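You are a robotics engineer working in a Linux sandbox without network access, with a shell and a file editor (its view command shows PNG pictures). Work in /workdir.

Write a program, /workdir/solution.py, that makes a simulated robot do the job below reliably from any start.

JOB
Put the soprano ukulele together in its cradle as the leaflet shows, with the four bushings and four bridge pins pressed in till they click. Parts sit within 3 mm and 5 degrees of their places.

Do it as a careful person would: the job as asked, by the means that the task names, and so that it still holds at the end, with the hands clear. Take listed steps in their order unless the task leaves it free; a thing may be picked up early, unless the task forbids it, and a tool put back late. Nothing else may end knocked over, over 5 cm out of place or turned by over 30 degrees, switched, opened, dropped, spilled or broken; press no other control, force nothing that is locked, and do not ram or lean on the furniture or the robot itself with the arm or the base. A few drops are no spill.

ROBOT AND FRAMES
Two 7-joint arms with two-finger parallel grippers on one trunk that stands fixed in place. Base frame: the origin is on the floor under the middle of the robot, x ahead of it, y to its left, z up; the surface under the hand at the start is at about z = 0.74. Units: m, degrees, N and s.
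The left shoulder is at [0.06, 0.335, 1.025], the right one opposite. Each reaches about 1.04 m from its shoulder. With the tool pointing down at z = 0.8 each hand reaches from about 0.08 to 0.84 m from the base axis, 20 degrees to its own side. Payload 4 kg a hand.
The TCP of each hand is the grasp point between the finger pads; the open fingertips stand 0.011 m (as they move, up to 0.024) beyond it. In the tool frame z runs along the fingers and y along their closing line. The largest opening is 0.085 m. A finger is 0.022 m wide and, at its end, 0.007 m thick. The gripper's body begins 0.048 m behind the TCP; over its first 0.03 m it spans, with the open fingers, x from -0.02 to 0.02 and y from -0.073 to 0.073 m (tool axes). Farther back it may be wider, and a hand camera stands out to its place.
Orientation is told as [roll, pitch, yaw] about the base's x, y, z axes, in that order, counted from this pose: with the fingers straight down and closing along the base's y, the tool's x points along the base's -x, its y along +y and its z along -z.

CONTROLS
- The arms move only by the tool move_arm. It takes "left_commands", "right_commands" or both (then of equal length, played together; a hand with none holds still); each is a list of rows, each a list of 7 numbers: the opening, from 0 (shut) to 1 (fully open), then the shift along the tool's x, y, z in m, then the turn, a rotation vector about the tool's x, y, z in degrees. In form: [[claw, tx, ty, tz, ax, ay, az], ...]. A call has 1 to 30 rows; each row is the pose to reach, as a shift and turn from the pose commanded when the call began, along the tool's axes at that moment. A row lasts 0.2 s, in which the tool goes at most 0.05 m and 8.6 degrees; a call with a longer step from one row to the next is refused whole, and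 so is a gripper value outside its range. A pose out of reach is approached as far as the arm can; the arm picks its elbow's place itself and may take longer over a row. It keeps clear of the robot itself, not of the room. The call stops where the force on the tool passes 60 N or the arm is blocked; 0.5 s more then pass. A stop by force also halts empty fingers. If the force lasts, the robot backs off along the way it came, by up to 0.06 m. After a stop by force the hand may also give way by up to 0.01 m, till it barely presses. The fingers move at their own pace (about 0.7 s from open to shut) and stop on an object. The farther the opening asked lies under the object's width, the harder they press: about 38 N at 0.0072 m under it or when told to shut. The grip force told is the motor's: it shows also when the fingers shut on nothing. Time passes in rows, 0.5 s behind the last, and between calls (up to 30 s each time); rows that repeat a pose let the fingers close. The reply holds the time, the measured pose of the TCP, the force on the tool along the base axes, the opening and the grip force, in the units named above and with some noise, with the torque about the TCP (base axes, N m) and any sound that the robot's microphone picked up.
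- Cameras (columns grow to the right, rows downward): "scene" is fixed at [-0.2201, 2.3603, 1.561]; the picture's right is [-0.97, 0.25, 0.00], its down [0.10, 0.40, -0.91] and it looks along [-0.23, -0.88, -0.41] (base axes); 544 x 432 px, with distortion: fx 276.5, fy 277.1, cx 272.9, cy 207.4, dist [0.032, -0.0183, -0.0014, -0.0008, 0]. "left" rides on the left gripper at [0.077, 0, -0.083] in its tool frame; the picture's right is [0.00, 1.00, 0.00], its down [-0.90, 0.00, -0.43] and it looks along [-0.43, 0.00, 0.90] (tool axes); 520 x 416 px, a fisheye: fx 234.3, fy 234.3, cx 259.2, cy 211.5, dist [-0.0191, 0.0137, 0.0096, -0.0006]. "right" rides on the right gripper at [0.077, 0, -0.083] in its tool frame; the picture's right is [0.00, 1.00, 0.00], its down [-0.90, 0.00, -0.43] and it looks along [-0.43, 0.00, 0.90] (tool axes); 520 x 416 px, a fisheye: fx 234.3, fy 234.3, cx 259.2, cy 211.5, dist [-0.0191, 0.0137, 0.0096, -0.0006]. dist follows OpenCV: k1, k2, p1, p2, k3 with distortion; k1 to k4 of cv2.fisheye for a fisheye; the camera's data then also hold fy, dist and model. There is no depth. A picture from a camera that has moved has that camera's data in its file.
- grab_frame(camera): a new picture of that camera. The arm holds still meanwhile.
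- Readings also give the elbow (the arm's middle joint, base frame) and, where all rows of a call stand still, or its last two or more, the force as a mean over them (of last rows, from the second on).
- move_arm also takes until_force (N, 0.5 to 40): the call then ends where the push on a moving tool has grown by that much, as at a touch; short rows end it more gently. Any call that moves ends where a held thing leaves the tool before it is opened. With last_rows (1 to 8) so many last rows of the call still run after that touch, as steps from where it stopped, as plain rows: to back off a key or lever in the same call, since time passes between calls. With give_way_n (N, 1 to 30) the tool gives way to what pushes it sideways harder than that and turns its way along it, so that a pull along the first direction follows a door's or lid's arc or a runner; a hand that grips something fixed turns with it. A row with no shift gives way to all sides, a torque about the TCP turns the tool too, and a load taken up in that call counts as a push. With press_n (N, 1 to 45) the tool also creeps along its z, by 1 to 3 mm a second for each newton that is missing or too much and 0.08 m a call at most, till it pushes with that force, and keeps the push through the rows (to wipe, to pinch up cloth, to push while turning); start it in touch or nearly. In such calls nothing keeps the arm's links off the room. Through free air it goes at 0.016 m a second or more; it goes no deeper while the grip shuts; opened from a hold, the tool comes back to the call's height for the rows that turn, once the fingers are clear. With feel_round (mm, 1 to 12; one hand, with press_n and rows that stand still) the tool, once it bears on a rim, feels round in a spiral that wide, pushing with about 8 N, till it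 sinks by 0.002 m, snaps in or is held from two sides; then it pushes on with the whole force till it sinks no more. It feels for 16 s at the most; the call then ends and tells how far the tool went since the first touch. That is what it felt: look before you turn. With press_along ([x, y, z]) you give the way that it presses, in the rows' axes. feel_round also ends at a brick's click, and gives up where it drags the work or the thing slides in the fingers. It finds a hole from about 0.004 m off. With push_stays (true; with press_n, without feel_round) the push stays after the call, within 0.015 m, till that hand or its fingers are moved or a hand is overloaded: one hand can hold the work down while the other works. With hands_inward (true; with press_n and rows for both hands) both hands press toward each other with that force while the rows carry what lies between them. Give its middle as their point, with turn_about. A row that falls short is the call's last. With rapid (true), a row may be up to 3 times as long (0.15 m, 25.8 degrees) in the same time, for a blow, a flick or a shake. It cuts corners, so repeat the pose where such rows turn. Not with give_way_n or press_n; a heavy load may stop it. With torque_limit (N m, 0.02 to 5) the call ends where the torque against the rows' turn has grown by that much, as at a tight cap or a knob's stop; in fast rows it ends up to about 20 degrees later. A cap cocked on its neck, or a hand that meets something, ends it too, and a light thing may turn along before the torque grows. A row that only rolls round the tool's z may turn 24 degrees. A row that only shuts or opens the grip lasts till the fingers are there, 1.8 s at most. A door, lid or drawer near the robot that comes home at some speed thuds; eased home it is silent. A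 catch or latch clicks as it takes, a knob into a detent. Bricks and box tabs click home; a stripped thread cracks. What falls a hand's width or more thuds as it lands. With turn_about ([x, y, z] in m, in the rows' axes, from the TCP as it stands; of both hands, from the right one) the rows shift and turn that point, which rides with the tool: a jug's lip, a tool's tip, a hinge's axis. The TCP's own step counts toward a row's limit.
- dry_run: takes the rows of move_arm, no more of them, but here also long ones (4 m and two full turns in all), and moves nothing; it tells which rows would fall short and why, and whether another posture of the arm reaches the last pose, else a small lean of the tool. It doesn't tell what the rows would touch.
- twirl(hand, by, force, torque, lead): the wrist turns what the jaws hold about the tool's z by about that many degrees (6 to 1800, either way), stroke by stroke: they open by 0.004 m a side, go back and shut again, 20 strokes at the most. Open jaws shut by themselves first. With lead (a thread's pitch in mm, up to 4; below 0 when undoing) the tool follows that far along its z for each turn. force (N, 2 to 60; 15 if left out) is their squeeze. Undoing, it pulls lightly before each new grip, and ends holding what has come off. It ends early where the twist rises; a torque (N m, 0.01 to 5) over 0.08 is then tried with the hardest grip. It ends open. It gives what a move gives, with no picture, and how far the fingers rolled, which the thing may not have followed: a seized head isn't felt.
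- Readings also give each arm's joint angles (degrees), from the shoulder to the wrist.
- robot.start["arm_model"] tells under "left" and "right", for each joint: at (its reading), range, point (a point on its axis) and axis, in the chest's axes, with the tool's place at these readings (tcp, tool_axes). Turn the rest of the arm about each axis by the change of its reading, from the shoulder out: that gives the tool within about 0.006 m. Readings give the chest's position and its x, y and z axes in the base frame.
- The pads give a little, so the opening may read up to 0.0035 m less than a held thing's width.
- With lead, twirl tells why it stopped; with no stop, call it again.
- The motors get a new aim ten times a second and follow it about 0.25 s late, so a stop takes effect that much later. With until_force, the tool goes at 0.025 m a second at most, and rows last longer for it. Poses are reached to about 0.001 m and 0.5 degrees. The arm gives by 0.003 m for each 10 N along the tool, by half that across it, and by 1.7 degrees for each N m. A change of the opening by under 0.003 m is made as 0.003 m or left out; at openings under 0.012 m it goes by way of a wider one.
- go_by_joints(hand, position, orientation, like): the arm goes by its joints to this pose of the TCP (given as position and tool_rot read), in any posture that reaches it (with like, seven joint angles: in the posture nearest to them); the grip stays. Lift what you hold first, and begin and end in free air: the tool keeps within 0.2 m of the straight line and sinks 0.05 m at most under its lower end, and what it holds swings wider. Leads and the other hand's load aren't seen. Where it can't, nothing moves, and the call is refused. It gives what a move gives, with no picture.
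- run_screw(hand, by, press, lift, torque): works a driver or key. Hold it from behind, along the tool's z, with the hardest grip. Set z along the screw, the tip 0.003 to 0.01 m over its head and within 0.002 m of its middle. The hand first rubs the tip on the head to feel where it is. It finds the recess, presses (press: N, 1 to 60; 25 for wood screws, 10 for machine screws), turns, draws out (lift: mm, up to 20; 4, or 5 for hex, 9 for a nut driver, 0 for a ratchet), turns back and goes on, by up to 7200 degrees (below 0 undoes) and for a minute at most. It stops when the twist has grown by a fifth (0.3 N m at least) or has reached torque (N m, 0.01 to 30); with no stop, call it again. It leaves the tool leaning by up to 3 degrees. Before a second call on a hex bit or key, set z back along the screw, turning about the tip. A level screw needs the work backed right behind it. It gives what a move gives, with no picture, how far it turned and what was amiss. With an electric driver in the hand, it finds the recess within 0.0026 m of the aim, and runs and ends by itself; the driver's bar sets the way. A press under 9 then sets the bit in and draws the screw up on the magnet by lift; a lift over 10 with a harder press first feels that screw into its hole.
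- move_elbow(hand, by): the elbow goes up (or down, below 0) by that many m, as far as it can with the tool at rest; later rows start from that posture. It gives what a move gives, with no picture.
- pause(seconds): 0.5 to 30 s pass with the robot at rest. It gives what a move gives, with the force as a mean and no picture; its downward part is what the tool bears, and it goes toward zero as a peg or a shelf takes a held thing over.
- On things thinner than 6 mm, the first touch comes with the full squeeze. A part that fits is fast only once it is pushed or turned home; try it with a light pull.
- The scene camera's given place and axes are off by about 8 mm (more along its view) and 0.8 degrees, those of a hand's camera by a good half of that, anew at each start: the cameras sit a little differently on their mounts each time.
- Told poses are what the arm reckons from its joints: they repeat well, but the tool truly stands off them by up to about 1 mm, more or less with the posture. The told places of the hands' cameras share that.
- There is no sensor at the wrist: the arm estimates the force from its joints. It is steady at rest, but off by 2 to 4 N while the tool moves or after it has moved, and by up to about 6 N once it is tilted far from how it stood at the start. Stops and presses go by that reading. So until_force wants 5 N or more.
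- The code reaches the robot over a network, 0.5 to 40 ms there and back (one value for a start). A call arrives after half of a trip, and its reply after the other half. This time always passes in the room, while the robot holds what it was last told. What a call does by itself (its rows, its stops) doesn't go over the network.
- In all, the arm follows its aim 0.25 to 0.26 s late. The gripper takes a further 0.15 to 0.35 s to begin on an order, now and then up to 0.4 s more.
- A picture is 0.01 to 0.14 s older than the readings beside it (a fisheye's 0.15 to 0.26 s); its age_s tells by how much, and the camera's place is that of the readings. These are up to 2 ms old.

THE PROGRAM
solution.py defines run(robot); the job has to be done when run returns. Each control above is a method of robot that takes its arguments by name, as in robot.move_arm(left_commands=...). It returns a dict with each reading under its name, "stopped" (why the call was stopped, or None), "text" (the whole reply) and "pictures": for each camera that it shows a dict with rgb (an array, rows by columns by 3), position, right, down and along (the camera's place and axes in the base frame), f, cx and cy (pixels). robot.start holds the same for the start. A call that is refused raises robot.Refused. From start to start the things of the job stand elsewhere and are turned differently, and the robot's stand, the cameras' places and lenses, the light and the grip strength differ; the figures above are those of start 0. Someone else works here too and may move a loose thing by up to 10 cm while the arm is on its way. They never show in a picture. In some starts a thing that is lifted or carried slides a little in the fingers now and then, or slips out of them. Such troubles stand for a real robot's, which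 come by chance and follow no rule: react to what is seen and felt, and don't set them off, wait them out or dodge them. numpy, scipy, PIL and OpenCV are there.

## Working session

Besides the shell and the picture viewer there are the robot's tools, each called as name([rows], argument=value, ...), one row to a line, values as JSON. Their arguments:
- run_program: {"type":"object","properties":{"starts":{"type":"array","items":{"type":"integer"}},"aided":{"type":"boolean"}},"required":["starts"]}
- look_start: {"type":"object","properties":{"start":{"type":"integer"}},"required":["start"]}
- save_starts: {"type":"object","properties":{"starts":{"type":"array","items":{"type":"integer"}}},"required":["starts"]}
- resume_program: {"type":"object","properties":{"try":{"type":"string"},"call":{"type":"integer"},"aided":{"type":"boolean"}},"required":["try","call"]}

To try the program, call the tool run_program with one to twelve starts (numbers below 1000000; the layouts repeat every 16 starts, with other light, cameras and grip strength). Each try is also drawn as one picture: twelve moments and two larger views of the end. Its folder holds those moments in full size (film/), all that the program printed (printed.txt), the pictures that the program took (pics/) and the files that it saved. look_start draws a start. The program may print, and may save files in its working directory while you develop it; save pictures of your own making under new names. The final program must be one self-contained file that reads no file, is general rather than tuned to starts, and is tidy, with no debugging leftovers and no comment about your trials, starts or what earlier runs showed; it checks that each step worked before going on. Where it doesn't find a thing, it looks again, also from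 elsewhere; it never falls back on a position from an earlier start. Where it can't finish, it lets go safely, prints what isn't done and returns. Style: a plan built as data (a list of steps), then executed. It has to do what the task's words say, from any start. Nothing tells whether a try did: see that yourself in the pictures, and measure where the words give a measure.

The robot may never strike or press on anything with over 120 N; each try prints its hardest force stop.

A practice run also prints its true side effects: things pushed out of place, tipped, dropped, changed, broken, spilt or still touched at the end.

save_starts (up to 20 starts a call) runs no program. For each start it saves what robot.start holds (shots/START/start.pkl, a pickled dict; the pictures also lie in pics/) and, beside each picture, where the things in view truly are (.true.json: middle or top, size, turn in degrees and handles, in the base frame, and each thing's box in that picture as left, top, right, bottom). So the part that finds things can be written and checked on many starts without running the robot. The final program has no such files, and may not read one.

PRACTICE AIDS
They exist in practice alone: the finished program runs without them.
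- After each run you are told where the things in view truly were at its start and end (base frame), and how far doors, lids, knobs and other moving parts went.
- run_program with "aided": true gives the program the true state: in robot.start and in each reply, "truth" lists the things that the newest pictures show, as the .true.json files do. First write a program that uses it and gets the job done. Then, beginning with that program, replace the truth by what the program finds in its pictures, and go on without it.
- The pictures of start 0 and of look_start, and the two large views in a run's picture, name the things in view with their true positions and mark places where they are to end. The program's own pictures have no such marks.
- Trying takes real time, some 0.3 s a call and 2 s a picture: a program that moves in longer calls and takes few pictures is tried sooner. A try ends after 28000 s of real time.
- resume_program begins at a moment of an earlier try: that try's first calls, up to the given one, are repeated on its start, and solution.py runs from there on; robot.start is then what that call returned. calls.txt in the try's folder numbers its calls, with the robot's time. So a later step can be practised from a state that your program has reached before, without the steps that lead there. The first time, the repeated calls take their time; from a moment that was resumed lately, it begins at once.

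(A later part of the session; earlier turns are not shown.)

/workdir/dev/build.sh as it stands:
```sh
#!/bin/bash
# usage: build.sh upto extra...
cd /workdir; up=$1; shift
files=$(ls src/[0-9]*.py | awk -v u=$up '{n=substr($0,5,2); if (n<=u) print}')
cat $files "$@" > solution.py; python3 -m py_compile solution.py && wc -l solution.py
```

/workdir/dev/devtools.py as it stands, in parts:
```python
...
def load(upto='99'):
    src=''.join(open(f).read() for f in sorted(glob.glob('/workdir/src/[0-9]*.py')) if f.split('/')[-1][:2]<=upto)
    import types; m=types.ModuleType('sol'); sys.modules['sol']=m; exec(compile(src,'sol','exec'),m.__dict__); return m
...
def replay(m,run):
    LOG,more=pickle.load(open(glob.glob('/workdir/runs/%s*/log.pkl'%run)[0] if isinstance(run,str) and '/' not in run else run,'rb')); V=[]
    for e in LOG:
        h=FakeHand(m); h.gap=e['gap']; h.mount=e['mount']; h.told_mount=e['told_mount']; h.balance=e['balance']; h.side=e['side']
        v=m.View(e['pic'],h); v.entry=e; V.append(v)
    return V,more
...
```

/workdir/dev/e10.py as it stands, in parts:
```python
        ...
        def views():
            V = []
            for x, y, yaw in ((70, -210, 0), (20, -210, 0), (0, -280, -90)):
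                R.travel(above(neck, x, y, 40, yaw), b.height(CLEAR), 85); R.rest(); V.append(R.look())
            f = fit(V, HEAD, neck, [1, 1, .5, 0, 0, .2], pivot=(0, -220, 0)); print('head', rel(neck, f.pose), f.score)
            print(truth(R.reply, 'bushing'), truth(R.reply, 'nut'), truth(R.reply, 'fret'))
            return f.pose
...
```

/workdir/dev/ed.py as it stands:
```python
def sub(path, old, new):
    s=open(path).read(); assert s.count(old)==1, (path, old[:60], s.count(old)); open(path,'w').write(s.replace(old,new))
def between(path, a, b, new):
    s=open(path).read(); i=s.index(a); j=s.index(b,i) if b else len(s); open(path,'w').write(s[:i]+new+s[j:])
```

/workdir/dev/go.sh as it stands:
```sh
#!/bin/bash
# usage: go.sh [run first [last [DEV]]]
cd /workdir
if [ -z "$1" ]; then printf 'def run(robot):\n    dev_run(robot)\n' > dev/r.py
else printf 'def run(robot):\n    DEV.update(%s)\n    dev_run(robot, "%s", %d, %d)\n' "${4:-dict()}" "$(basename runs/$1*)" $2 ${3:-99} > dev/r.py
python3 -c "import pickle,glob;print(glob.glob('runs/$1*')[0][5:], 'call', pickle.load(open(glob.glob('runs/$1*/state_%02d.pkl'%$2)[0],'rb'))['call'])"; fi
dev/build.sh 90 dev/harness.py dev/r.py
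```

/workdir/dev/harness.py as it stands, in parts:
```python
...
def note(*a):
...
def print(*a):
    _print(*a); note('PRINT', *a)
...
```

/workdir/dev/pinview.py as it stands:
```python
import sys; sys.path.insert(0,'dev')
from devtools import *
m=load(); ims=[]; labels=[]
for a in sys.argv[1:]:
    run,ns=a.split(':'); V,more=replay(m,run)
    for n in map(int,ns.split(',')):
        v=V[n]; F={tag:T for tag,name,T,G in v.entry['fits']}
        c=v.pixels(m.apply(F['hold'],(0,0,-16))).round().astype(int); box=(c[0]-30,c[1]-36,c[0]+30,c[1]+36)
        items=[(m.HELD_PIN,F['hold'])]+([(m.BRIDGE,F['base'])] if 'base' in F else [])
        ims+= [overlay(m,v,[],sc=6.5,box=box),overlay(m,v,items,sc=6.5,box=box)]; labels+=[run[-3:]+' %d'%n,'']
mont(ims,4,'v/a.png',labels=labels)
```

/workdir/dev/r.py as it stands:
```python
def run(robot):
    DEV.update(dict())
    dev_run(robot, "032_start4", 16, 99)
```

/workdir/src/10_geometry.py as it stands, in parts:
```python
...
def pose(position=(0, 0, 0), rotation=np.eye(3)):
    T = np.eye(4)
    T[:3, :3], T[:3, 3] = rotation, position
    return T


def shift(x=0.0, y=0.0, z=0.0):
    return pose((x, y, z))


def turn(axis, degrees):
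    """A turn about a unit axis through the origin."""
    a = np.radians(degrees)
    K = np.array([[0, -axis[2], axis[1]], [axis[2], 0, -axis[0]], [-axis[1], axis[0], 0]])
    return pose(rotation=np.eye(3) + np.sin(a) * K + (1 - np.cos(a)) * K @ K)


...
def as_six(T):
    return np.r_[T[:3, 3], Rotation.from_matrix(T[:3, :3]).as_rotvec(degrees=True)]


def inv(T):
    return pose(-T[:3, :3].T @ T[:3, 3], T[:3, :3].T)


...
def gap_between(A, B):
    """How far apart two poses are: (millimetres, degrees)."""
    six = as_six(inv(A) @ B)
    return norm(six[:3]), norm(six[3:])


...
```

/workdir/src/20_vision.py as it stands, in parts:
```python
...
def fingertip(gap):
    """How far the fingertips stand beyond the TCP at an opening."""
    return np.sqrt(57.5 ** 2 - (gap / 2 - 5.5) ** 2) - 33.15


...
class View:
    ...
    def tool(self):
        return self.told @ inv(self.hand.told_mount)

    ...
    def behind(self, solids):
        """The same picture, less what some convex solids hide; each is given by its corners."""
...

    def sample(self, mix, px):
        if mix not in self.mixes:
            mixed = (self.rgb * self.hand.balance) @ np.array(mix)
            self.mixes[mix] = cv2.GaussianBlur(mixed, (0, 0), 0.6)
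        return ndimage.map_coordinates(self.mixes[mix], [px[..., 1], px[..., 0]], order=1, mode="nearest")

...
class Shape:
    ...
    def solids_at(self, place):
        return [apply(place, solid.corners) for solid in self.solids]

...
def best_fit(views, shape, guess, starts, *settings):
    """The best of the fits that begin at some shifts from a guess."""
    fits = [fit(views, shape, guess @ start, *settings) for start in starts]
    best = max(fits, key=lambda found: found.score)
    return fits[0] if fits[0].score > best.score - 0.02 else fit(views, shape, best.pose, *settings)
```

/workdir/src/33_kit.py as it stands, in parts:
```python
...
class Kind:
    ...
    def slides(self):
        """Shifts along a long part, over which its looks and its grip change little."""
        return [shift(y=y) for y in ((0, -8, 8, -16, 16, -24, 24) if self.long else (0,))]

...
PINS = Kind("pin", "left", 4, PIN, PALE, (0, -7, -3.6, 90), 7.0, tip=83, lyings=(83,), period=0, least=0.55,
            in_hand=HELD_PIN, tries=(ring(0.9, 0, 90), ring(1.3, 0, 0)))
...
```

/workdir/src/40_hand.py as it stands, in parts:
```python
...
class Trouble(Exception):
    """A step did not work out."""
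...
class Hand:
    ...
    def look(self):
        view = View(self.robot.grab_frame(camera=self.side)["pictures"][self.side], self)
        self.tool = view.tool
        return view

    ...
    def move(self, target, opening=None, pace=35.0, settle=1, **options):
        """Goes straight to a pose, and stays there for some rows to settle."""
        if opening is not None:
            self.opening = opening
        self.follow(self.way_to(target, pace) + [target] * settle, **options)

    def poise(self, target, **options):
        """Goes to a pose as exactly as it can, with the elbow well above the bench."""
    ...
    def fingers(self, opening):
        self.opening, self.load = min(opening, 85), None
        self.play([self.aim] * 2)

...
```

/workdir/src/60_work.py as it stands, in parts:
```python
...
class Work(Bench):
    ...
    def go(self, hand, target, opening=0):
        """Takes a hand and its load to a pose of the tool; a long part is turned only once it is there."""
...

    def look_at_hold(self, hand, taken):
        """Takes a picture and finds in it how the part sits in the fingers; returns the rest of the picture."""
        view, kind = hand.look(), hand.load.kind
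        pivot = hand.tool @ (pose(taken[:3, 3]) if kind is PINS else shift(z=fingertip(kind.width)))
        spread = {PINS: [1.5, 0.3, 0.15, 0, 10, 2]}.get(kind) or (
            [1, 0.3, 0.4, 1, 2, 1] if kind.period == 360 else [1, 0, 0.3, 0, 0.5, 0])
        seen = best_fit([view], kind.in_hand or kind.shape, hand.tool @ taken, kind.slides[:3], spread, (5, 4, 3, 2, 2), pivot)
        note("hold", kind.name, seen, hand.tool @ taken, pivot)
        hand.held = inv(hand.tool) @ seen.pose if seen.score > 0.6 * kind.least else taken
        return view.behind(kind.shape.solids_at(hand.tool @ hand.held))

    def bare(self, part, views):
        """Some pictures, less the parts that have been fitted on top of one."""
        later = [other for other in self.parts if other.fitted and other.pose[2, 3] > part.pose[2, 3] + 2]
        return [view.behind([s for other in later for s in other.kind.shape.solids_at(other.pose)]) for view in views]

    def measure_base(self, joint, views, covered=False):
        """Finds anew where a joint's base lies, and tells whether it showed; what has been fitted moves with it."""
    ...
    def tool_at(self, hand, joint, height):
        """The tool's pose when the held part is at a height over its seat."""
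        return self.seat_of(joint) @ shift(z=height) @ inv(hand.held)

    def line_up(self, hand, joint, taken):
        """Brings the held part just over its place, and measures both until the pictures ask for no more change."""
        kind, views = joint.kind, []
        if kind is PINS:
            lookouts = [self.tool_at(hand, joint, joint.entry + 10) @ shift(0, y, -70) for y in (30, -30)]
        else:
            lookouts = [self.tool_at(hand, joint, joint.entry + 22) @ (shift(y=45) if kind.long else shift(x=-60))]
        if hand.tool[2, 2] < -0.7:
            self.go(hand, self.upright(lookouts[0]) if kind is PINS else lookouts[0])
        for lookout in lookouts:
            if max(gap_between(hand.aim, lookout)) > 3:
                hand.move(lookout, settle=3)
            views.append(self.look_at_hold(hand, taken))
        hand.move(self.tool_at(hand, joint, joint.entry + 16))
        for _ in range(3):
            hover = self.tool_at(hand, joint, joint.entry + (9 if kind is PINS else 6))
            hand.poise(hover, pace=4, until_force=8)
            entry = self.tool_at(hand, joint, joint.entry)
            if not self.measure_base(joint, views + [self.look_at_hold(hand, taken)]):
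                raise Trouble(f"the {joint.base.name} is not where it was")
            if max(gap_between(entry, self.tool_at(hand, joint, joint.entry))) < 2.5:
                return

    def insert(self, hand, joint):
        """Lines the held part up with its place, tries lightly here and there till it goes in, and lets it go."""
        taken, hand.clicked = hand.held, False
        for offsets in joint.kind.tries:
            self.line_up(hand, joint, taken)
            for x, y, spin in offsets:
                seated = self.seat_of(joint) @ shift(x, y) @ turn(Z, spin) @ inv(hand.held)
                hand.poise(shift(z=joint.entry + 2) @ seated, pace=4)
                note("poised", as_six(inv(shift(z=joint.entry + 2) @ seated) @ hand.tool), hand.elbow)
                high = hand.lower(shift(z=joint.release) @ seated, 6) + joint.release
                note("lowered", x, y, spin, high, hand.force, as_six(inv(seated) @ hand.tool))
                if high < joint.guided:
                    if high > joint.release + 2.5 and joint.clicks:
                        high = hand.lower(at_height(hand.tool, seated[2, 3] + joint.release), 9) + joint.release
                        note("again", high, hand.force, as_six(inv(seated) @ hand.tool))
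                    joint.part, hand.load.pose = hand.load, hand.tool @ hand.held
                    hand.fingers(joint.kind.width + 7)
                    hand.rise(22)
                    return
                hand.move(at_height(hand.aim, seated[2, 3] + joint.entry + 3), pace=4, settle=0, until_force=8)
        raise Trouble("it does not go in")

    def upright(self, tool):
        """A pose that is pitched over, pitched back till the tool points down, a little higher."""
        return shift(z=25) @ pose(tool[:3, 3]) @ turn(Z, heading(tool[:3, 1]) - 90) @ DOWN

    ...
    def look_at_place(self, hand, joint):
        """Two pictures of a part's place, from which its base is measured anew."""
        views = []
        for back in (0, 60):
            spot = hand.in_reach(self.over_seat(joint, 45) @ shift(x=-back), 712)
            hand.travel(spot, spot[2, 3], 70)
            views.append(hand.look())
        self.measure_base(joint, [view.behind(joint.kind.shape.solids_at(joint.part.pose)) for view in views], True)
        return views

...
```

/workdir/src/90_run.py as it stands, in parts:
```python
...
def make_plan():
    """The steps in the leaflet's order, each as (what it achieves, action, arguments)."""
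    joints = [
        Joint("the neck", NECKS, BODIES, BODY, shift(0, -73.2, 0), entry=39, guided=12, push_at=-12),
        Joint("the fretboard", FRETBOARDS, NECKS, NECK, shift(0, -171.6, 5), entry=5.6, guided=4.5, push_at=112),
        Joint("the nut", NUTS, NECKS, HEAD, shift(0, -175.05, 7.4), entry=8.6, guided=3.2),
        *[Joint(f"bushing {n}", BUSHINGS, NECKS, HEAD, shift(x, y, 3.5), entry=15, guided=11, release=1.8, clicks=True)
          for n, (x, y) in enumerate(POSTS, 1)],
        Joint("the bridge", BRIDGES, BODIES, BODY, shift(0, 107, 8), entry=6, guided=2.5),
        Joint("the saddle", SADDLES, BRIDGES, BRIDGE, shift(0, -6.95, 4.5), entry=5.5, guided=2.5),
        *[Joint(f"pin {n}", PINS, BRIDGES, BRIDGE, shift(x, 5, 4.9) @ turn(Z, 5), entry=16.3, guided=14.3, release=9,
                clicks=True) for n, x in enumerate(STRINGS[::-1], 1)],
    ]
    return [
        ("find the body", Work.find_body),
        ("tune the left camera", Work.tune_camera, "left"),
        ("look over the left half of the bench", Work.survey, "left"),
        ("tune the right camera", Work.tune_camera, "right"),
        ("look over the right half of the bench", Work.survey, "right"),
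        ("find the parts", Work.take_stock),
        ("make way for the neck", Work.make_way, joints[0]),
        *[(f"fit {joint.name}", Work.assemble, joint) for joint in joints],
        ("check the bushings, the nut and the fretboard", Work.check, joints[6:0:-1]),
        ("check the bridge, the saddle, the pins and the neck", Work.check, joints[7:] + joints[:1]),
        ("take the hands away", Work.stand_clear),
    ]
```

```bash
cd /workdir && grep "hold pin" runs/035_start4/notes.txt | cut -c1-150; OMP_NUM_THREADS=1 python3 dev/pinview.py 035:24,25,26,27,28,31
```

```text
 351  471.5 hold pin [-0.24  0.29 -0.   -0.   -4.28 -6.91] [0.46] #1
 353  473.1 hold pin [-0.18 -0.09 -0.   -0.   -3.18  0.87] [0.55] #2
 359  478.6 hold pin [-0.22  0.05 -0.    0.   -2.13 -1.07] [0.45] #3
 394  541.7 hold pin [-1.4   0.23 -0.01 -0.    0.83 -4.31] [0.58] #7
 396  543.3 hold pin [-1.51 -0.08 -0.01  0.   -0.8   0.98] [0.49] #8
 402  548.7 hold pin [-1.44 -0.04 -0.01 -0.   -2.2  -1.01] [0.53] #9
 509  741.4 hold pin [-0.34  0.28 -0.    0.    4.86 -4.37] [0.56] #24
 511  743.0 hold pin [-0.39  0.   -0.   -0.   -2.96 -0.8 ] [0.4] #25
 517  748.4 hold pin [-0.26  0.21 -0.    0.   14.19 -4.49] [0.49] #26
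 522  752.8 hold pin [-0.24  0.04 -0.01 -0.   -3.54 -1.28] [0.71] #27
 525  755.4 hold pin [-0.21  0.26 -0.   -0.   10.79 -4.16] [0.45] #28
 565  797.3 hold pin [-0.32  0.03 -0.    0.   -3.85 -1.14] [0.4] #29
 567  798.9 hold pin [-0.3  -0.04 -0.   -0.   -3.84 -0.97] [0.42] #30
 570  801.6 hold pin [-0.43  0.03 -0.01  0.   -3.53 -0.79] [0.5] #31
 629  896.8 hold pin [ 1.05 -0.26  0.01 -0.   -8.5   0.15] [0.51] #39
 631  898.4 hold pin [ 1.03 -0.24  0.01 -0.   -8.57  0.2 ] [0.46] #40
 634  901.1 hold pin [ 1.02 -0.26  0.01 -0.   -8.61  0.25] [0.49] #41
```

View /workdir/v/a.png

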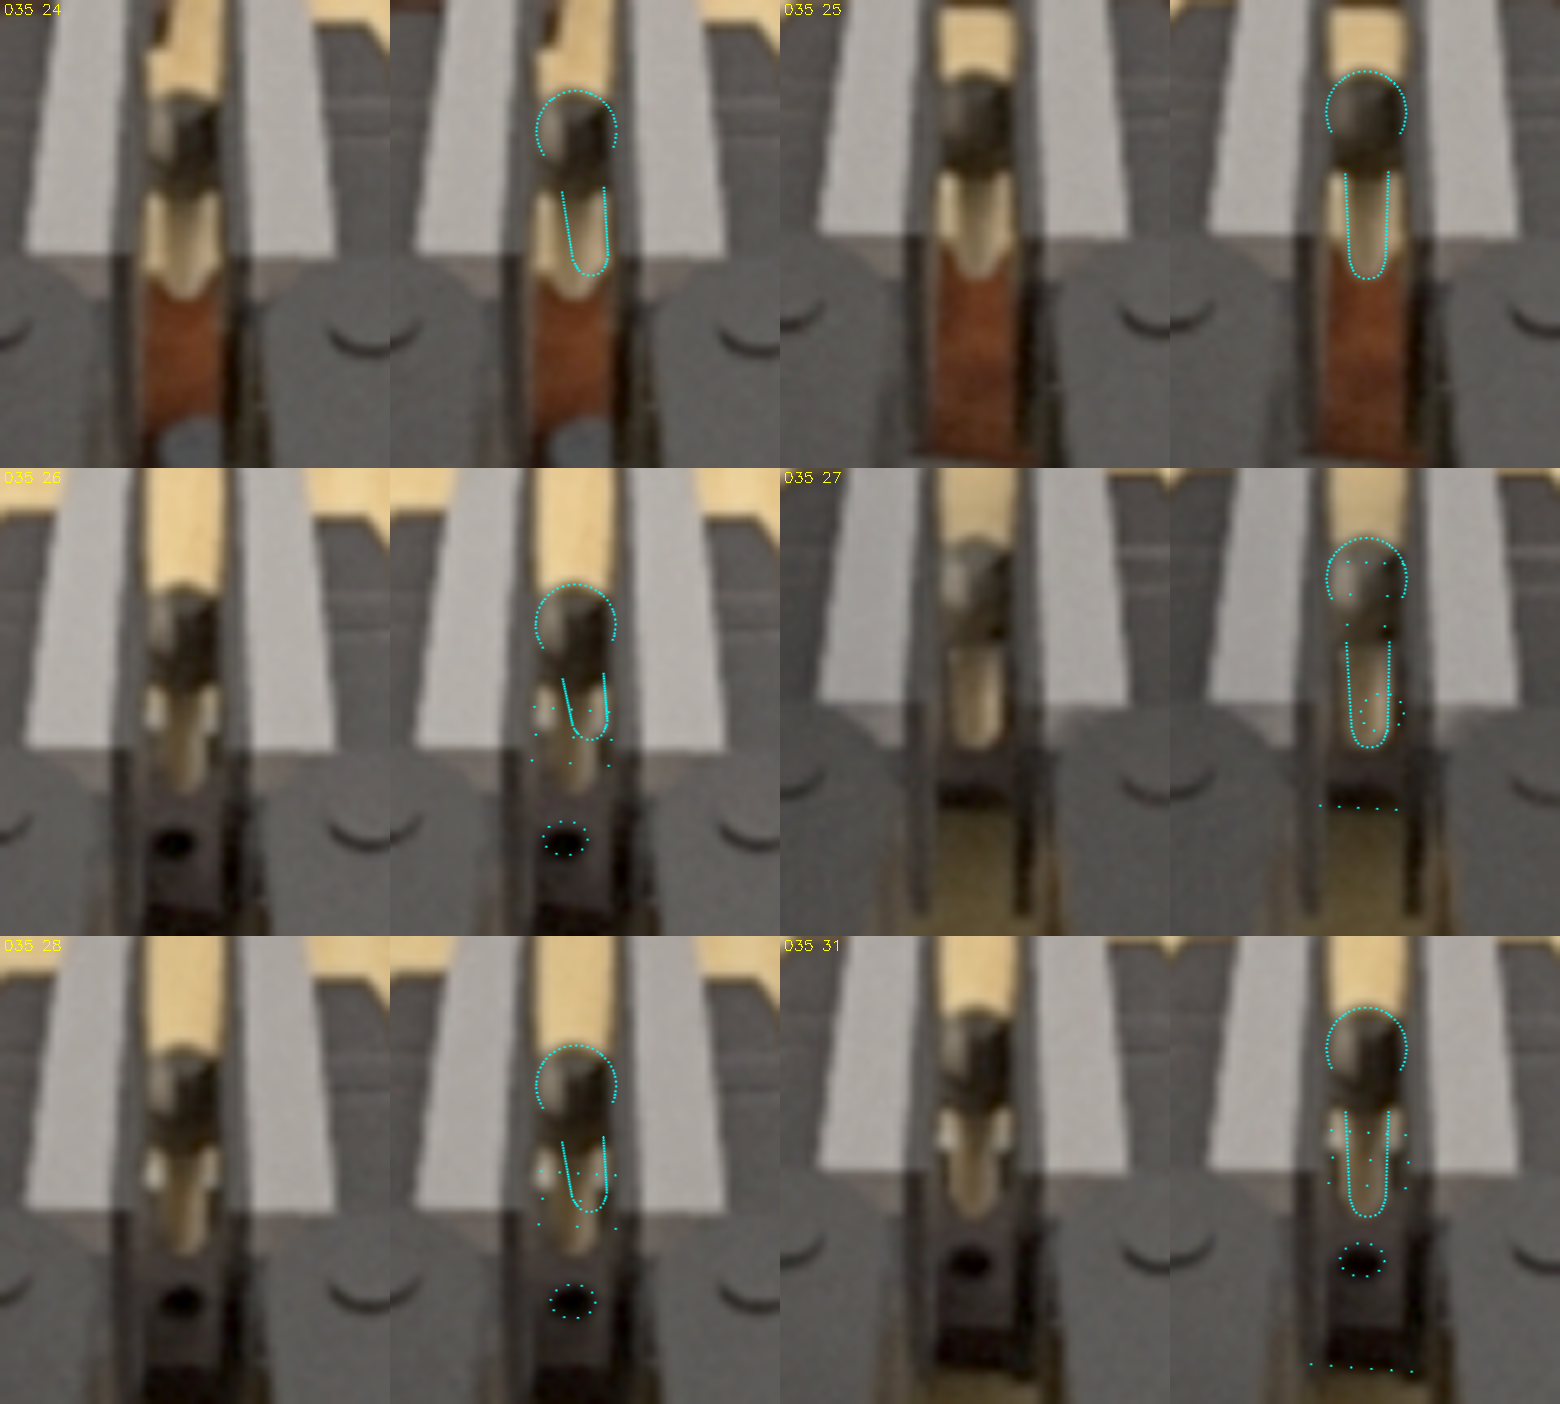

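```bash
cd /workdir && cat > dev/e.py <<'E'
import sys; sys.path.insert(0,'dev')
from ed import *
sub('src/20_vision.py','''    def sample(self, mix, px):''','''    def riding(self):
        """The same picture, with the tool's frame for the room."""
        view = copy.copy(self)
        view.told = self.hand.told_mount
        return view

    def sample(self, mix, px):''')
W='src/60_work.py'
between(W,'    def look_at_hold(self','    def bare(self','''    def measure_hold(self, hand, taken, views):
        """Finds in some pictures how a part sits in the fingers."""
        kind = hand.load.kind
        pivot, starts = shift(z=fingertip(kind.width)), kind.slides[:3]
        spread = [1, 0.3, 0.4, 1, 2, 1] if kind.period == 360 else [1, 0, 0.3, 0, 0.5, 0]
        if kind is PINS:
            pivot, starts, spread = pose(taken[:3, 3]), [turn(X, tip) for tip in (5, 0, 10)], [1.5, 0.2, 0.15, 0, 4, 1]
        seen = best_fit([view.riding() for view in views], kind.in_hand or kind.shape, taken, starts, spread,
                        (4, 3, 2, 2), pivot)
        note("hold", kind.name, seen._replace(pose=hand.tool @ seen.pose), hand.tool @ taken, hand.tool @ pivot)
        hand.held = seen.pose if seen.score > 0.6 * kind.least else taken

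''')
between(W,'            lookouts = [self.tool_at(hand, joint, joint.entry + 10)','            if max(gap_between(entry, self.tool_at','''            lookouts = [self.tool_at(hand, joint, joint.entry + 10) @ shift(0, y, z) for y, z in ((30, -82), (-30, -76))]
        else:
            lookouts = [self.tool_at(hand, joint, joint.entry + 22) @ (shift(y=45) if kind.long else shift(x=-60))]
        if hand.tool[2, 2] < -0.7:
            self.go(hand, self.upright(lookouts[0]) if kind is PINS else lookouts[0])
        for lookout in lookouts:
            if max(gap_between(hand.aim, lookout)) > 3:
                hand.move(lookout, settle=3)
            views.append(hand.look())
        self.measure_hold(hand, taken, views)
        hand.move(self.tool_at(hand, joint, joint.entry + 16))
        for _ in range(3):
            hand.poise(self.tool_at(hand, joint, joint.entry + (9 if kind is PINS else 6)), pace=4, until_force=8)
            entry, latest = self.tool_at(hand, joint, joint.entry), hand.look()
            self.measure_hold(hand, taken, views + [latest] if kind is PINS else [latest])
            if not self.measure_base(joint, [view.behind(kind.shape.solids_at(view.tool @ hand.held))
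                                             for view in views + [latest]]):
                raise Trouble(f"the {joint.base.name} is not where it was")
''')
sub(W,'if high > joint.release + 2.5 and joint.clicks:','if high > joint.release + 2.3 and joint.clicks:')
sub(W,'for view in views], True)','for view in views],\n                          joint.kind is not PINS)')
sub('src/90_run.py','release=9,','release=7,')
E
python3 dev/e.py; cat > dev/t.py <<'E'
import sys,time; sys.path.insert(0,'dev')
from devtools import *
m=load()
for run in ('035','034','032_start6','032_start10','032_start11'):
    V,more=replay(m,run); H=[(v,T,G) for v in V for tag,name,T,G in v.entry.get('fits',[]) if tag=='hold' and name=='pin']
    groups=[]
    for h in H:
        if groups and h[0].entry['n']==groups[-1][-1][0].entry['n']+1 and len(groups[-1])<3: groups[-1].append(h)
        else: groups.append([h])
    for g in groups[:7]:
        if len(g)<3: continue
        taken=m.inv(g[0][0].tool)@g[0][2]; pivot=m.pose(taken[:3,3]); vs=[h[0].riding() for h in g]
        f=lambda T:m.as_six(m.inv(pivot)@T@m.inv(taken)@pivot)[[0,1,4,5]]
        out=[]
        for vv in (vs[:2],vs):
            s=m.best_fit(vv,m.HELD_PIN,taken,[m.turn(m.X,t) for t in (5,0,10)],[1.5,0.2,0.15,0,4,1],(4,3,2,2),pivot); out.append('%s %.2f'%(f(s.pose),s.score))
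        print(run[-3:],g[-1][0].entry['n'],*out,'| old',f(m.inv(g[-1][0].tool)@g[-1][1]))
print(f(taken@m.turn(m.X,5)))
E
OMP_NUM_THREADS=1 python3 dev/t.py
```

```text
035 3 [-0.2  -0.03 -5.99  0.97] 0.38 [-0.19 -0.05 -3.37  0.84] 0.41 | old [-0.22  0.05 -2.13 -1.07]
035 9 [-1.48 -0.14 -1.35  0.81] 0.42 [-1.44 -0.14 -1.81  0.69] 0.45 | old [-1.44 -0.04 -2.2  -1.01]
035 26 [-0.4   0.04 -2.85 -0.9 ] 0.40 [-0.39  0.05 -2.69 -1.37] 0.39 | old [-0.26  0.21 14.19 -4.49]
035 29 [-0.31  0.09 -3.02 -1.37] 0.56 [-0.32  0.07 -3.13 -1.36] 0.52 | old [-0.32  0.03 -3.85 -1.14]
035 41 [ 1.04 -0.25 -8.53  0.19] 0.48 [ 1.05 -0.27 -8.58  0.16] 0.49 | old [ 1.02 -0.26 -8.61  0.25]
034 3 [-0.27 -0.05 -4.64 -0.64] 0.39 [-0.28 -0.08 -4.05 -0.81] 0.50 | old [-0.29 -0.09 -3.53 -0.88]
034 9 [ 0.1  -0.05 -4.15  0.25] 0.39 [ 0.14 -0.03 -4.03  0.14] 0.45 | old [ 0.17  0.   -3.86  0.08]
034 37 [-0.02 -0.05 -2.9   0.08] 0.45 [-0.02 -0.09 -2.74  0.07] 0.50 | old [-0.04 -0.09 -2.46  0.1 ]
rt6 78 [ 0.44 -0.11 -2.74 -0.02] 0.34 [ 0.46 -0.15 -2.55 -0.03] 0.46 | old [ 0.47 -0.12 -2.38  0.04]
rt6 84 [ 0.36  0.17 -3.34 -0.76] 0.26 [ 0.34  0.02 -3.27 -0.18] 0.48 | old [ 0.38  0.08 -3.09  0.03]
rt6 87 [ 0.31  0.16 -3.19 -0.5 ] 0.28 [ 0.33  0.04 -3.31 -0.13] 0.44 | old [ 0.37  0.04 -3.27  0.16]
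rt6 90 [ 0.29  0.07 -3.38 -0.22] 0.36 [ 0.34 -0.01 -3.39 -0.12] 0.47 | old [ 0.37 -0.01 -3.27  0.02]
rt6 97 [-0.29  0.02 -3.66  0.14] 0.39 [-0.28  0.02 -3.37  0.06] 0.44 | old [-0.26  0.01 -3.04  0.03]
rt6 104 [ 0.92  0.14 -9.02 -0.6 ] 0.41 [ 0.93  0.05 -8.75 -0.19] 0.48 | old [ 0.92 -0.   -8.61 -0.04]
rt6 107 [ 0.91  0.04 -8.75 -0.2 ] 0.54 [ 0.91  0.01 -8.72 -0.14] 0.59 | old [ 0.89 -0.   -8.6  -0.06]
t10 102 [ 0.32 -0.12 -3.57  0.34] 0.40 [ 0.28 -0.18 -3.23  0.24] 0.48 | old [ 0.23 -0.23 -2.82  0.15]
t10 108 [ 0.6   0.01 -2.15 -0.45] 0.38 [ 0.61 -0.09 -1.9  -0.05] 0.49 | old [ 0.6  -0.09 -1.73  0.13]
t10 111 [ 0.61  0.04 -2.43 -0.58] 0.36 [ 0.63 -0.08 -2.18 -0.2 ] 0.44 | old [ 0.64 -0.11 -1.98 -0.08]
t10 118 [-1.13  0.11 -4.99 -0.31] 0.39 [-1.04 -0.01 -5.12 -0.18] 0.57 | old [-0.99 -0.11 -5.15 -0.38]
t10 125 [ 0.7  -0.07 -2.32 -0.13] 0.51 [ 0.71 -0.09 -2.19 -0.08] 0.59 | old [ 0.7  -0.1  -1.86  0.06]
t10 128 [ 0.71 -0.07 -2.28 -0.19] 0.45 [ 0.72 -0.1  -2.19 -0.13] 0.52 | old [ 0.72 -0.11 -2.1  -0.01]
t11 86 [ 0.94  0.3  -1.31 -0.51] 0.45 [ 0.94  0.24 -1.43 -0.12] 0.49 | old [ 0.91  0.2  -1.2  -0.12]
t11 100 [-0.21  0.2  -4.15 -0.12] 0.51 [-0.17  0.18 -4.23  0.08] 0.65 | old [-0.17  0.13 -4.18  0.27]
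t11 103 [-0.19  0.18 -4.41 -0.19] 0.25 [-0.16  0.17 -4.36  0.06] 0.44 | old [-0.15  0.15 -4.24  0.45]
t11 110 [-0.53  0.2  -4.7  -0.07] 0.48 [-0.51  0.2  -5.03  0.2 ] 0.58 | old [-0.5   0.15 -4.85  0.73]
t11 120 [ 0.49  0.18 -9.17 -0.17] 0.63 [ 0.51  0.21 -9.22  0.02] 0.60 | old [ 0.52  0.17 -9.09  0.16]
t11 123 [ 0.48  0.18 -9.77 -0.01] 0.41 [ 0.47  0.24 -9.29  0.25] 0.47 | old [ 0.44  0.19 -8.96  0.23]
t11 126 [ 0.48  0.19 -9.51 -0.08] 0.43 [ 0.46  0.24 -9.25  0.28] 0.49 | old [ 0.37  0.2  -8.83  0.23]
[ 0.  0. -5. -0.]
```

```bash
cd /workdir && sed -i 's/hand.held = seen.pose if seen.score > 0.6 \* kind.least else taken/hand.held = seen.pose if seen.score > 0.25 else taken/' src/60_work.py && dev/go.sh
```

```text
1781 solution.py
```

run_program(starts=[12,13,14,15,5,8,9,0], aided=true)

```text
start 12: the program ran to its end; ended at 872 s after 622 calls; force stops 0; side effects: none; picture: runs/036_start12/film.png
truly, at the start (base frame, m): ukulele neck middle [0.728, -0.076, 0.779], turned -90.0 degrees; fretboard middle [0.735, 0.22, 0.765], turned -90.0 degrees; bone nut middle [0.725, -0.265, 0.766], turned -90.0 degrees; bridge middle [0.72, 0.4, 0.765], turned -90.0 degrees; bone saddle middle [0.56, 0.36, 0.766], turned -90.0 degrees; bridge pin middle [0.491, 0.466, 0.743], turned 100.0 degrees; bridge pin middle [0.444, 0.431, 0.743], turned -139.0 degrees; bridge pin middle [0.493, 0.432, 0.756], turned 23.0 degrees; tuner bushing middle [0.53, -0.23, 0.764], turned -90.0 degrees; tuner bushing middle [0.56, -0.275, 0.764], turned -90.0 degrees; tuner bushing middle [0.59, -0.23, 0.764], turned -90.0 degrees; tuner bushing middle [0.62, -0.275, 0.764], turned -90.0 degrees; soprano ukulele body middle [0.583, 0.205, 0.784],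 turned -90.0 degrees; ukulele workboard middle [0.635, 0.07, 0.767], turned -90.0 degrees
truly, at the end (base frame, m): ukulele neck middle [0.584, -0.04, 0.794], turned -89.0 degrees; fretboard middle [0.583, 0.023, 0.81], turned -89.0 degrees; bone nut middle [0.584, -0.086, 0.81], turned -89.0 degrees; bridge middle [0.585, 0.269, 0.812], turned -91.0 degrees; bone saddle middle [0.585, 0.262, 0.816], turned -91.0 degrees; bridge pin middle [0.579, 0.274, 0.812], turned 104.0 degrees; bridge pin middle [0.592, 0.274, 0.812], turned 112.0 degrees; bridge pin middle [0.605, 0.273, 0.812], turned 108.0 degrees; bridge pin middle [0.566, 0.274, 0.812], turned 79.0 degrees; tuner bushing middle [0.601, -0.119, 0.808], turned -90.0 degrees; tuner bushing middle [0.569, -0.119, 0.808], turned -89.0 degrees; tuner bushing middle [0.601, -0.154, 0.808], turned -89.0 degrees; tuner bushing middle [0.569, -0.154, 0.808], turned -89.0 degrees; teal t-shirt middle [0.608, -0.581, 0.772], its own corners (two of the hem, then the upper outer ends) [[0.529, -0.585, 0.741], [0.601, -0.577, 0.741], [0.657, -0.679, 0.741], [0.553, -0.504, 0.741]], the middle of its top edge [0.692, -0.603, 0.745], 20% lying open; yellow plug middle [0.385, 0.713, 0.747], turned 168.0 degrees; blue plug middle [0.415, 0.713, 0.747], turned 31.0 degrees
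pin 4 has left its place

start 13: the program ran to its end; ended at 898 s after 638 calls; force stops 0; side effects: none; picture: runs/036_start13/film.png
truly, at the start (base frame, m): ukulele neck middle [0.778, -0.225, 0.779], turned -90.0 degrees; fretboard middle [0.785, 0.071, 0.765], turned -90.0 degrees; bone nut middle [0.775, -0.415, 0.766], turned -90.0 degrees; bridge middle [0.77, 0.25, 0.765], turned -90.0 degrees; bone saddle middle [0.61, 0.21, 0.766], turned -90.0 degrees; bridge pin middle [0.559, 0.307, 0.743], turned 84.0 degrees; bridge pin middle [0.556, 0.247, 0.756], turned 176.0 degrees; bridge pin middle [0.511, 0.179, 0.743], turned 128.0 degrees; tuner bushing middle [0.58, -0.38, 0.764], turned -90.0 degrees; tuner bushing middle [0.61, -0.425, 0.764], turned -90.0 degrees; tuner bushing middle [0.64, -0.38, 0.764], turned -90.0 degrees; tuner bushing middle [0.67, -0.425, 0.764], turned -90.0 degrees; soprano ukulele body middle [0.633, 0.055, 0.784], turned -90.0 degrees; ukulele workboard middle [0.685, -0.08, 0.767], turned -90.0 degrees
truly, at the end (base frame, m): ukulele neck middle [0.634, -0.19, 0.794], turned -89.0 degrees; fretboard middle [0.633, -0.128, 0.81], turned -89.0 degrees; bone nut middle [0.635, -0.237, 0.81], turned -90.0 degrees; bridge middle [0.636, 0.119, 0.812], turned -92.0 degrees; bone saddle middle [0.635, 0.112, 0.816], turned -92.0 degrees; bridge pin middle [0.616, 0.124, 0.812], turned 178.0 degrees; bridge pin middle [0.629, 0.124, 0.812], turned 103.0 degrees; bridge pin middle [0.642, 0.124, 0.812], turned 103.0 degrees; bridge pin middle [0.655, 0.123, 0.812], turned 76.0 degrees; tuner bushing middle [0.651, -0.269, 0.808], turned -88.0 degrees; tuner bushing middle [0.619, -0.27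, 0.808], turned -89.0 degrees; tuner bushing middle [0.651, -0.304, 0.808], turned -90.0 degrees; tuner bushing middle [0.619, -0.305, 0.808], turned -89.0 degrees; yellow plug middle [0.395, 0.563, 0.747], turned 119.0 degrees; yellow plug middle [0.435, 0.563, 0.747], turned 168.0 degrees; red plug middle [0.365, 0.563, 0.747], turned 171.0 degrees
truly, parts that move: care kit box inner wall turns from 90 (shut) to 0 (open) degrees: 0 at the start, 0 to 0 on the way, 0 at the end; care kit box front wall turns from 90 (shut) to 0 (open) degrees: -0 at the start, -0 to -0 on the way, -0 at the end; care kit box right back ear turns from 90 (shut) to 0 (open) degrees: 0 at the start, 0 to 0 on the way, 0 at the end; care kit box right side turns from 90 (shut) to 0 (open) degrees: 0 at the start, 0 to 0 on the way, 0 at the end
the bridge has left its place

start 14: the program ran to its end; ended at 1113 s after 833 calls; force stops 0; side effects: none; picture: runs/036_start14/film.png
truly, at the start (base frame, m): ukulele neck middle [0.778, -0.125, 0.779], turned -90.0 degrees; fretboard middle [0.785, 0.171, 0.765], turned -90.0 degrees; bone nut middle [0.775, -0.315, 0.766], turned -90.0 degrees; bridge middle [0.77, 0.35, 0.765], turned -90.0 degrees; bone saddle middle [0.61, 0.31, 0.766], turned -90.0 degrees; bridge pin middle [0.541, 0.429, 0.743], turned -96.0 degrees; bridge pin middle [0.526, 0.309, 0.743], turned 159.0 degrees; tuner bushing middle [0.58, -0.28, 0.764], turned -90.0 degrees; tuner bushing middle [0.61, -0.325, 0.764], turned -90.0 degrees; tuner bushing middle [0.64, -0.28, 0.764], turned -90.0 degrees; tuner bushing middle [0.67, -0.325, 0.764], turned -90.0 degrees; soprano ukulele body middle [0.633, 0.155, 0.784],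 turned -90.0 degrees; ukulele workboard middle [0.685, 0.02, 0.767], turned -90.0 degrees
truly, at the end (base frame, m): ukulele neck middle [0.634, -0.089, 0.794], turned -90.0 degrees; fretboard middle [0.633, -0.027, 0.81], turned -90.0 degrees; bone nut middle [0.634, -0.136, 0.81], turned -90.0 degrees; bridge middle [0.633, 0.219, 0.812], turned -90.0 degrees; bone saddle middle [0.633, 0.212, 0.816], turned -90.0 degrees; bridge pin middle [0.614, 0.224, 0.812], turned 39.0 degrees; bridge pin middle [0.627, 0.224, 0.812], turned -93.0 degrees; bridge pin middle [0.653, 0.224, 0.815], turned 108.0 degrees; bridge pin middle [0.64, 0.224, 0.812], turned -162.0 degrees; tuner bushing middle [0.65, -0.169, 0.808], turned -121.0 degrees; tuner bushing middle [0.618, -0.169, 0.808], turned -87.0 degrees; tuner bushing middle [0.65, -0.204, 0.808], turned -90.0 degrees; tuner bushing middle [0.618, -0.204, 0.808], turned -90.0 degrees; yellow plug middle [0.395, 0.663, 0.747], turned 119.0 degrees; yellow plug middle [0.435, 0.663, 0.747], turned 168.0 degrees; red plug middle [0.365, 0.663, 0.747], turned 171.0 degrees
The pin: it is not in its place.
The pin: it is not where it was seen.
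The pin: it does not go in.
pin 4 has left its place

start 15: the program ran to its end; ended at 839 s after 606 calls; force stops 0; side effects: none; picture: runs/036_start15/film.png
truly, at the start (base frame, m): ukulele neck middle [0.778, -0.126, 0.779], turned -90.0 degrees; fretboard middle [0.785, 0.17, 0.765], turned -90.0 degrees; bone nut middle [0.775, -0.315, 0.766], turned -90.0 degrees; bridge middle [0.77, 0.35, 0.765], turned -90.0 degrees; bone saddle middle [0.61, 0.31, 0.766], turned -90.0 degrees; bridge pin middle [0.504, 0.329, 0.743], turned -152.0 degrees; bridge pin middle [0.58, 0.333, 0.756], turned 148.0 degrees; tuner bushing middle [0.58, -0.28, 0.764], turned -90.0 degrees; tuner bushing middle [0.61, -0.325, 0.764], turned -90.0 degrees; tuner bushing middle [0.64, -0.28, 0.764], turned -90.0 degrees; tuner bushing middle [0.67, -0.325, 0.764], turned -90.0 degrees; soprano ukulele body middle [0.633, 0.155, 0.784], turned -90.0 degrees; ukulele workboard middle [0.685, 0.02, 0.767], turned -90.0 degrees
truly, at the end (base frame, m): ukulele neck middle [0.634, -0.09, 0.794], turned -90.0 degrees; fretboard middle [0.634, -0.027, 0.81], turned -90.0 degrees; bone nut middle [0.634, -0.137, 0.81], turned -90.0 degrees; bridge middle [0.634, 0.219, 0.812], turned -90.0 degrees; bone saddle middle [0.634, 0.212, 0.816], turned -89.0 degrees; bridge pin middle [0.64, 0.224, 0.812], turned 51.0 degrees; bridge pin middle [0.627, 0.224, 0.812], turned 75.0 degrees; bridge pin middle [0.614, 0.224, 0.812], turned 80.0 degrees; bridge pin middle [0.653, 0.224, 0.812], turned 84.0 degrees; tuner bushing middle [0.65, -0.169, 0.808], turned -91.0 degrees; tuner bushing middle [0.618, -0.169, 0.808], turned -90.0 degrees; tuner bushing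 middle [0.651, -0.204, 0.808], turned -89.0 degrees; tuner bushing middle [0.619, -0.204, 0.808], turned -88.0 degrees; yellow plug middle [0.395, 0.663, 0.747], turned 119.0 degrees; yellow plug middle [0.435, 0.663, 0.747], turned 168.0 degrees; red plug middle [0.365, 0.663, 0.747], turned 171.0 degrees
truly, parts that move: care kit box right front ear turns from 90 (shut) to 0 (open) degrees: -0 at the start, -0 to -0 on the way, -0 at the end; care kit box right side turns from 90 (shut) to 0 (open) degrees: 0 at the start, 0 to 0 on the way, 0 at the end
The pin: something is in the way of the fingers.

start 5: the program ran to its end; ended at 950 s after 665 calls; force stops 0; side effects: none; picture: runs/036_start5/film.png
truly, at the start (base frame, m): ukulele neck middle [0.801, -0.105, 0.77], turned 90.0 degrees; fretboard middle [0.785, 0.221, 0.765], turned -90.0 degrees; bone nut middle [0.775, -0.265, 0.766], turned -90.0 degrees; bridge middle [0.77, 0.4, 0.765], turned -90.0 degrees; bone saddle middle [0.61, 0.36, 0.766], turned -90.0 degrees; bridge pin middle [0.502, 0.391, 0.743], turned 90.0 degrees; bridge pin middle [0.498, 0.451, 0.743], turned -144.0 degrees; bridge pin middle [0.528, 0.435, 0.743], turned 158.0 degrees; tuner bushing middle [0.58, -0.23, 0.764], turned -90.0 degrees; tuner bushing middle [0.61, -0.275, 0.764], turned -90.0 degrees; soprano ukulele body middle [0.633, 0.205, 0.784], turned -90.0 degrees; ukulele workboard middle [0.685, 0.07, 0.767], turned -90.0 degrees
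truly, at the end (base frame, m): ukulele neck middle [0.634, -0.039, 0.794], turned -90.0 degrees; fretboard middle [0.634, 0.023, 0.81], turned -89.0 degrees; bone nut middle [0.635, -0.086, 0.81], turned -89.0 degrees; bridge middle [0.634, 0.269, 0.812], turned -90.0 degrees; bone saddle middle [0.634, 0.262, 0.816], turned -90.0 degrees; bridge pin middle [0.64, 0.274, 0.812], turned 78.0 degrees; bridge pin middle [0.627, 0.274, 0.812], turned 80.0 degrees; bridge pin middle [0.614, 0.274, 0.812], turned -141.0 degrees; bridge pin middle [0.653, 0.274, 0.812], turned 75.0 degrees; tuner bushing middle [0.651, -0.119, 0.808], turned -89.0 degrees; tuner bushing middle [0.619, -0.119, 0.808], turned -89.0 degrees; tuner bushing middle [0.651, -0.154, 0.808], turned -89.0 degrees; tuner bushing middle [0.619, -0.154, 0.808], turned -90.0 degrees; yellow plug middle [0.395, 0.713, 0.747], turned 119.0 degrees; yellow plug middle [0.435, 0.713, 0.747], turned 168.0 degrees; red plug middle [0.365, 0.713, 0.747], turned 171.0 degrees
The neck: the right hand did not get where it was sent.
The neck: it is not where it was seen.

start 8: the program ran to its end; ended at 937 s after 665 calls; force stops 0; side effects: none; picture: runs/036_start8/film.png
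truly, at the start (base frame, m): ukulele neck middle [0.778, -0.125, 0.779], turned -90.0 degrees; fretboard middle [0.785, 0.171, 0.765], turned -90.0 degrees; bone nut middle [0.775, -0.315, 0.766], turned -90.0 degrees; bridge middle [0.77, 0.35, 0.765], turned -90.0 degrees; bone saddle middle [0.61, 0.31, 0.766], turned -90.0 degrees; bridge pin middle [0.544, 0.433, 0.743], turned 89.0 degrees; bridge pin middle [0.529, 0.412, 0.743], turned 2.0 degrees; tuner bushing middle [0.58, -0.28, 0.764], turned -90.0 degrees; tuner bushing middle [0.61, -0.325, 0.764], turned -90.0 degrees; tuner bushing middle [0.64, -0.28, 0.764], turned -90.0 degrees; tuner bushing middle [0.67, -0.325, 0.764], turned -90.0 degrees; soprano ukulele body middle [0.633, 0.155, 0.784], turned -90.0 degrees; ukulele workboard middle [0.685, 0.02, 0.767], turned -90.0 degrees
truly, at the end (base frame, m): ukulele neck middle [0.633, -0.09, 0.794], turned -89.0 degrees; fretboard middle [0.633, -0.028, 0.81], turned -89.0 degrees; bone nut middle [0.633, -0.136, 0.81], turned -89.0 degrees; bridge middle [0.636, 0.219, 0.812], turned -91.0 degrees; bone saddle middle [0.636, 0.212, 0.816], turned -91.0 degrees; bridge pin middle [0.656, 0.223, 0.812], turned 94.0 degrees; bridge pin middle [0.643, 0.224, 0.812], turned 76.0 degrees; bridge pin middle [0.63, 0.224, 0.812], turned 74.0 degrees; bridge pin middle [0.617, 0.224, 0.812], turned 73.0 degrees; tuner bushing middle [0.65, -0.169, 0.808], turned -90.0 degrees; tuner bushing middle [0.618, -0.169, 0.808], turned -90.0 degrees; tuner bushing middle [0.65, -0.204, 0.808], turned -89.0 degrees; tuner bushing middle [0.618, -0.204, 0.808], turned -90.0 degrees; yellow plug middle [0.395, 0.663, 0.747], turned 119.0 degrees; red plug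 middle [0.365, 0.663, 0.747], turned 171.0 degrees; yellow plug middle [0.435, 0.663, 0.747], turned 168.0 degrees

start 9: the program ran to its end; ended at 931 s after 699 calls; force stops 0; side effects: none; picture: runs/036_start9/film.png
truly, at the start (base frame, m): ukulele neck middle [0.728, -0.175, 0.779], turned -90.0 degrees; fretboard middle [0.735, 0.121, 0.765], turned -90.0 degrees; bone nut middle [0.725, -0.365, 0.766], turned -90.0 degrees; bridge middle [0.72, 0.3, 0.765], turned -90.0 degrees; bone saddle middle [0.56, 0.26, 0.766], turned -90.0 degrees; bridge pin middle [0.534, 0.368, 0.743], turned -48.0 degrees; bridge pin middle [0.468, 0.33, 0.743], turned 67.0 degrees; bridge pin middle [0.471, 0.384, 0.743], turned -129.0 degrees; tuner bushing middle [0.53, -0.33, 0.764], turned -90.0 degrees; tuner bushing middle [0.56, -0.375, 0.764], turned -90.0 degrees; tuner bushing middle [0.59, -0.33, 0.764], turned -90.0 degrees; tuner bushing middle [0.62, -0.375, 0.764], turned -90.0 degrees; soprano ukulele body middle [0.583, 0.105, 0.784], turned -90.0 degrees; ukulele workboard middle [0.635, -0.03, 0.767], turned -90.0 degrees
truly, at the end (base frame, m): ukulele neck middle [0.583, -0.142, 0.794], turned -90.0 degrees; fretboard middle [0.583, -0.079, 0.81], turned -90.0 degrees; bone nut middle [0.583, -0.19, 0.812], turned -90.0 degrees; bridge middle [0.586, 0.167, 0.812], turned -91.0 degrees; bone saddle middle [0.586, 0.16, 0.816], turned -91.0 degrees; bridge pin middle [0.58, 0.172, 0.812], turned 103.0 degrees; bridge pin middle [0.593, 0.172, 0.812], turned 107.0 degrees; bridge pin middle [0.567, 0.172, 0.812], turned 76.0 degrees; bridge pin middle [0.606, 0.172, 0.812], turned 48.0 degrees; tuner bushing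 middle [0.599, -0.221, 0.808], turned -90.0 degrees; tuner bushing middle [0.567, -0.221, 0.808], turned -90.0 degrees; tuner bushing middle [0.599, -0.256, 0.808], turned -91.0 degrees; tuner bushing middle [0.567, -0.256, 0.808], turned -115.0 degrees; yellow plug middle [0.385, 0.613, 0.747], turned 168.0 degrees; blue plug middle [0.415, 0.613, 0.747], turned 31.0 degrees; yellow plug middle [0.345, 0.613, 0.747], turned 119.0 degrees
the nut has left its place
the bridge has left its place

start 0: the program ran to its end; ended at 1034 s after 772 calls; force stops 0; side effects: none; picture: runs/036_start0/film.png
truly, at the start (base frame, m): ukulele neck middle [0.64, -0.124, 0.77], turned -175.0 degrees; fretboard middle [0.735, 0.12, 0.765], turned -90.0 degrees; bone nut middle [0.725, -0.365, 0.766], turned -90.0 degrees; bridge middle [0.72, 0.3, 0.765], turned -90.0 degrees; bone saddle middle [0.56, 0.26, 0.766], turned -90.0 degrees; tuner bushing middle [0.53, -0.33, 0.764], turned -90.0 degrees; tuner bushing middle [0.56, -0.375, 0.764], turned -90.0 degrees; tuner bushing middle [0.59, -0.33, 0.764], turned -90.0 degrees; tuner bushing middle [0.62, -0.375, 0.764], turned -90.0 degrees; soprano ukulele body middle [0.583, 0.105, 0.784], turned -90.0 degrees; ukulele workboard middle [0.635, -0.03, 0.767], turned -90.0 degrees
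truly, at the end (base frame, m): ukulele neck middle [0.582, -0.14, 0.794], turned -90.0 degrees; fretboard middle [0.582, -0.078, 0.81], turned -90.0 degrees; bone nut middle [0.582, -0.187, 0.81], turned -90.0 degrees; bridge middle [0.586, 0.168, 0.812], turned -92.0 degrees; bone saddle middle [0.586, 0.161, 0.816], turned -91.0 degrees; bridge pin middle [0.593, 0.173, 0.812], turned 106.0 degrees; bridge pin middle [0.58, 0.173, 0.812], turned 21.0 degrees; bridge pin middle [0.567, 0.174, 0.812], turned 79.0 degrees; bridge pin middle [0.606, 0.173, 0.812], turned 77.0 degrees; tuner bushing middle [0.598, -0.22, 0.808], turned -90.0 degrees; tuner bushing middle [0.566, -0.22, 0.808], turned -90.0 degrees; tuner bushing middle [0.598, -0.255, 0.808], turned -90.0 degrees; tuner bushing middle [0.566, -0.255, 0.808], turned -91.0 degrees; yellow plug middle [0.385, 0.613, 0.747], turned 168.0 degrees; blue plug middle [0.415, 0.613, 0.747], turned 31.0 degrees; yellow plug middle [0.345, 0.613, 0.747], turned 119.0 degrees
bushing 1 has left its place
pin 3 has left its place
pin 4 has left its place
```

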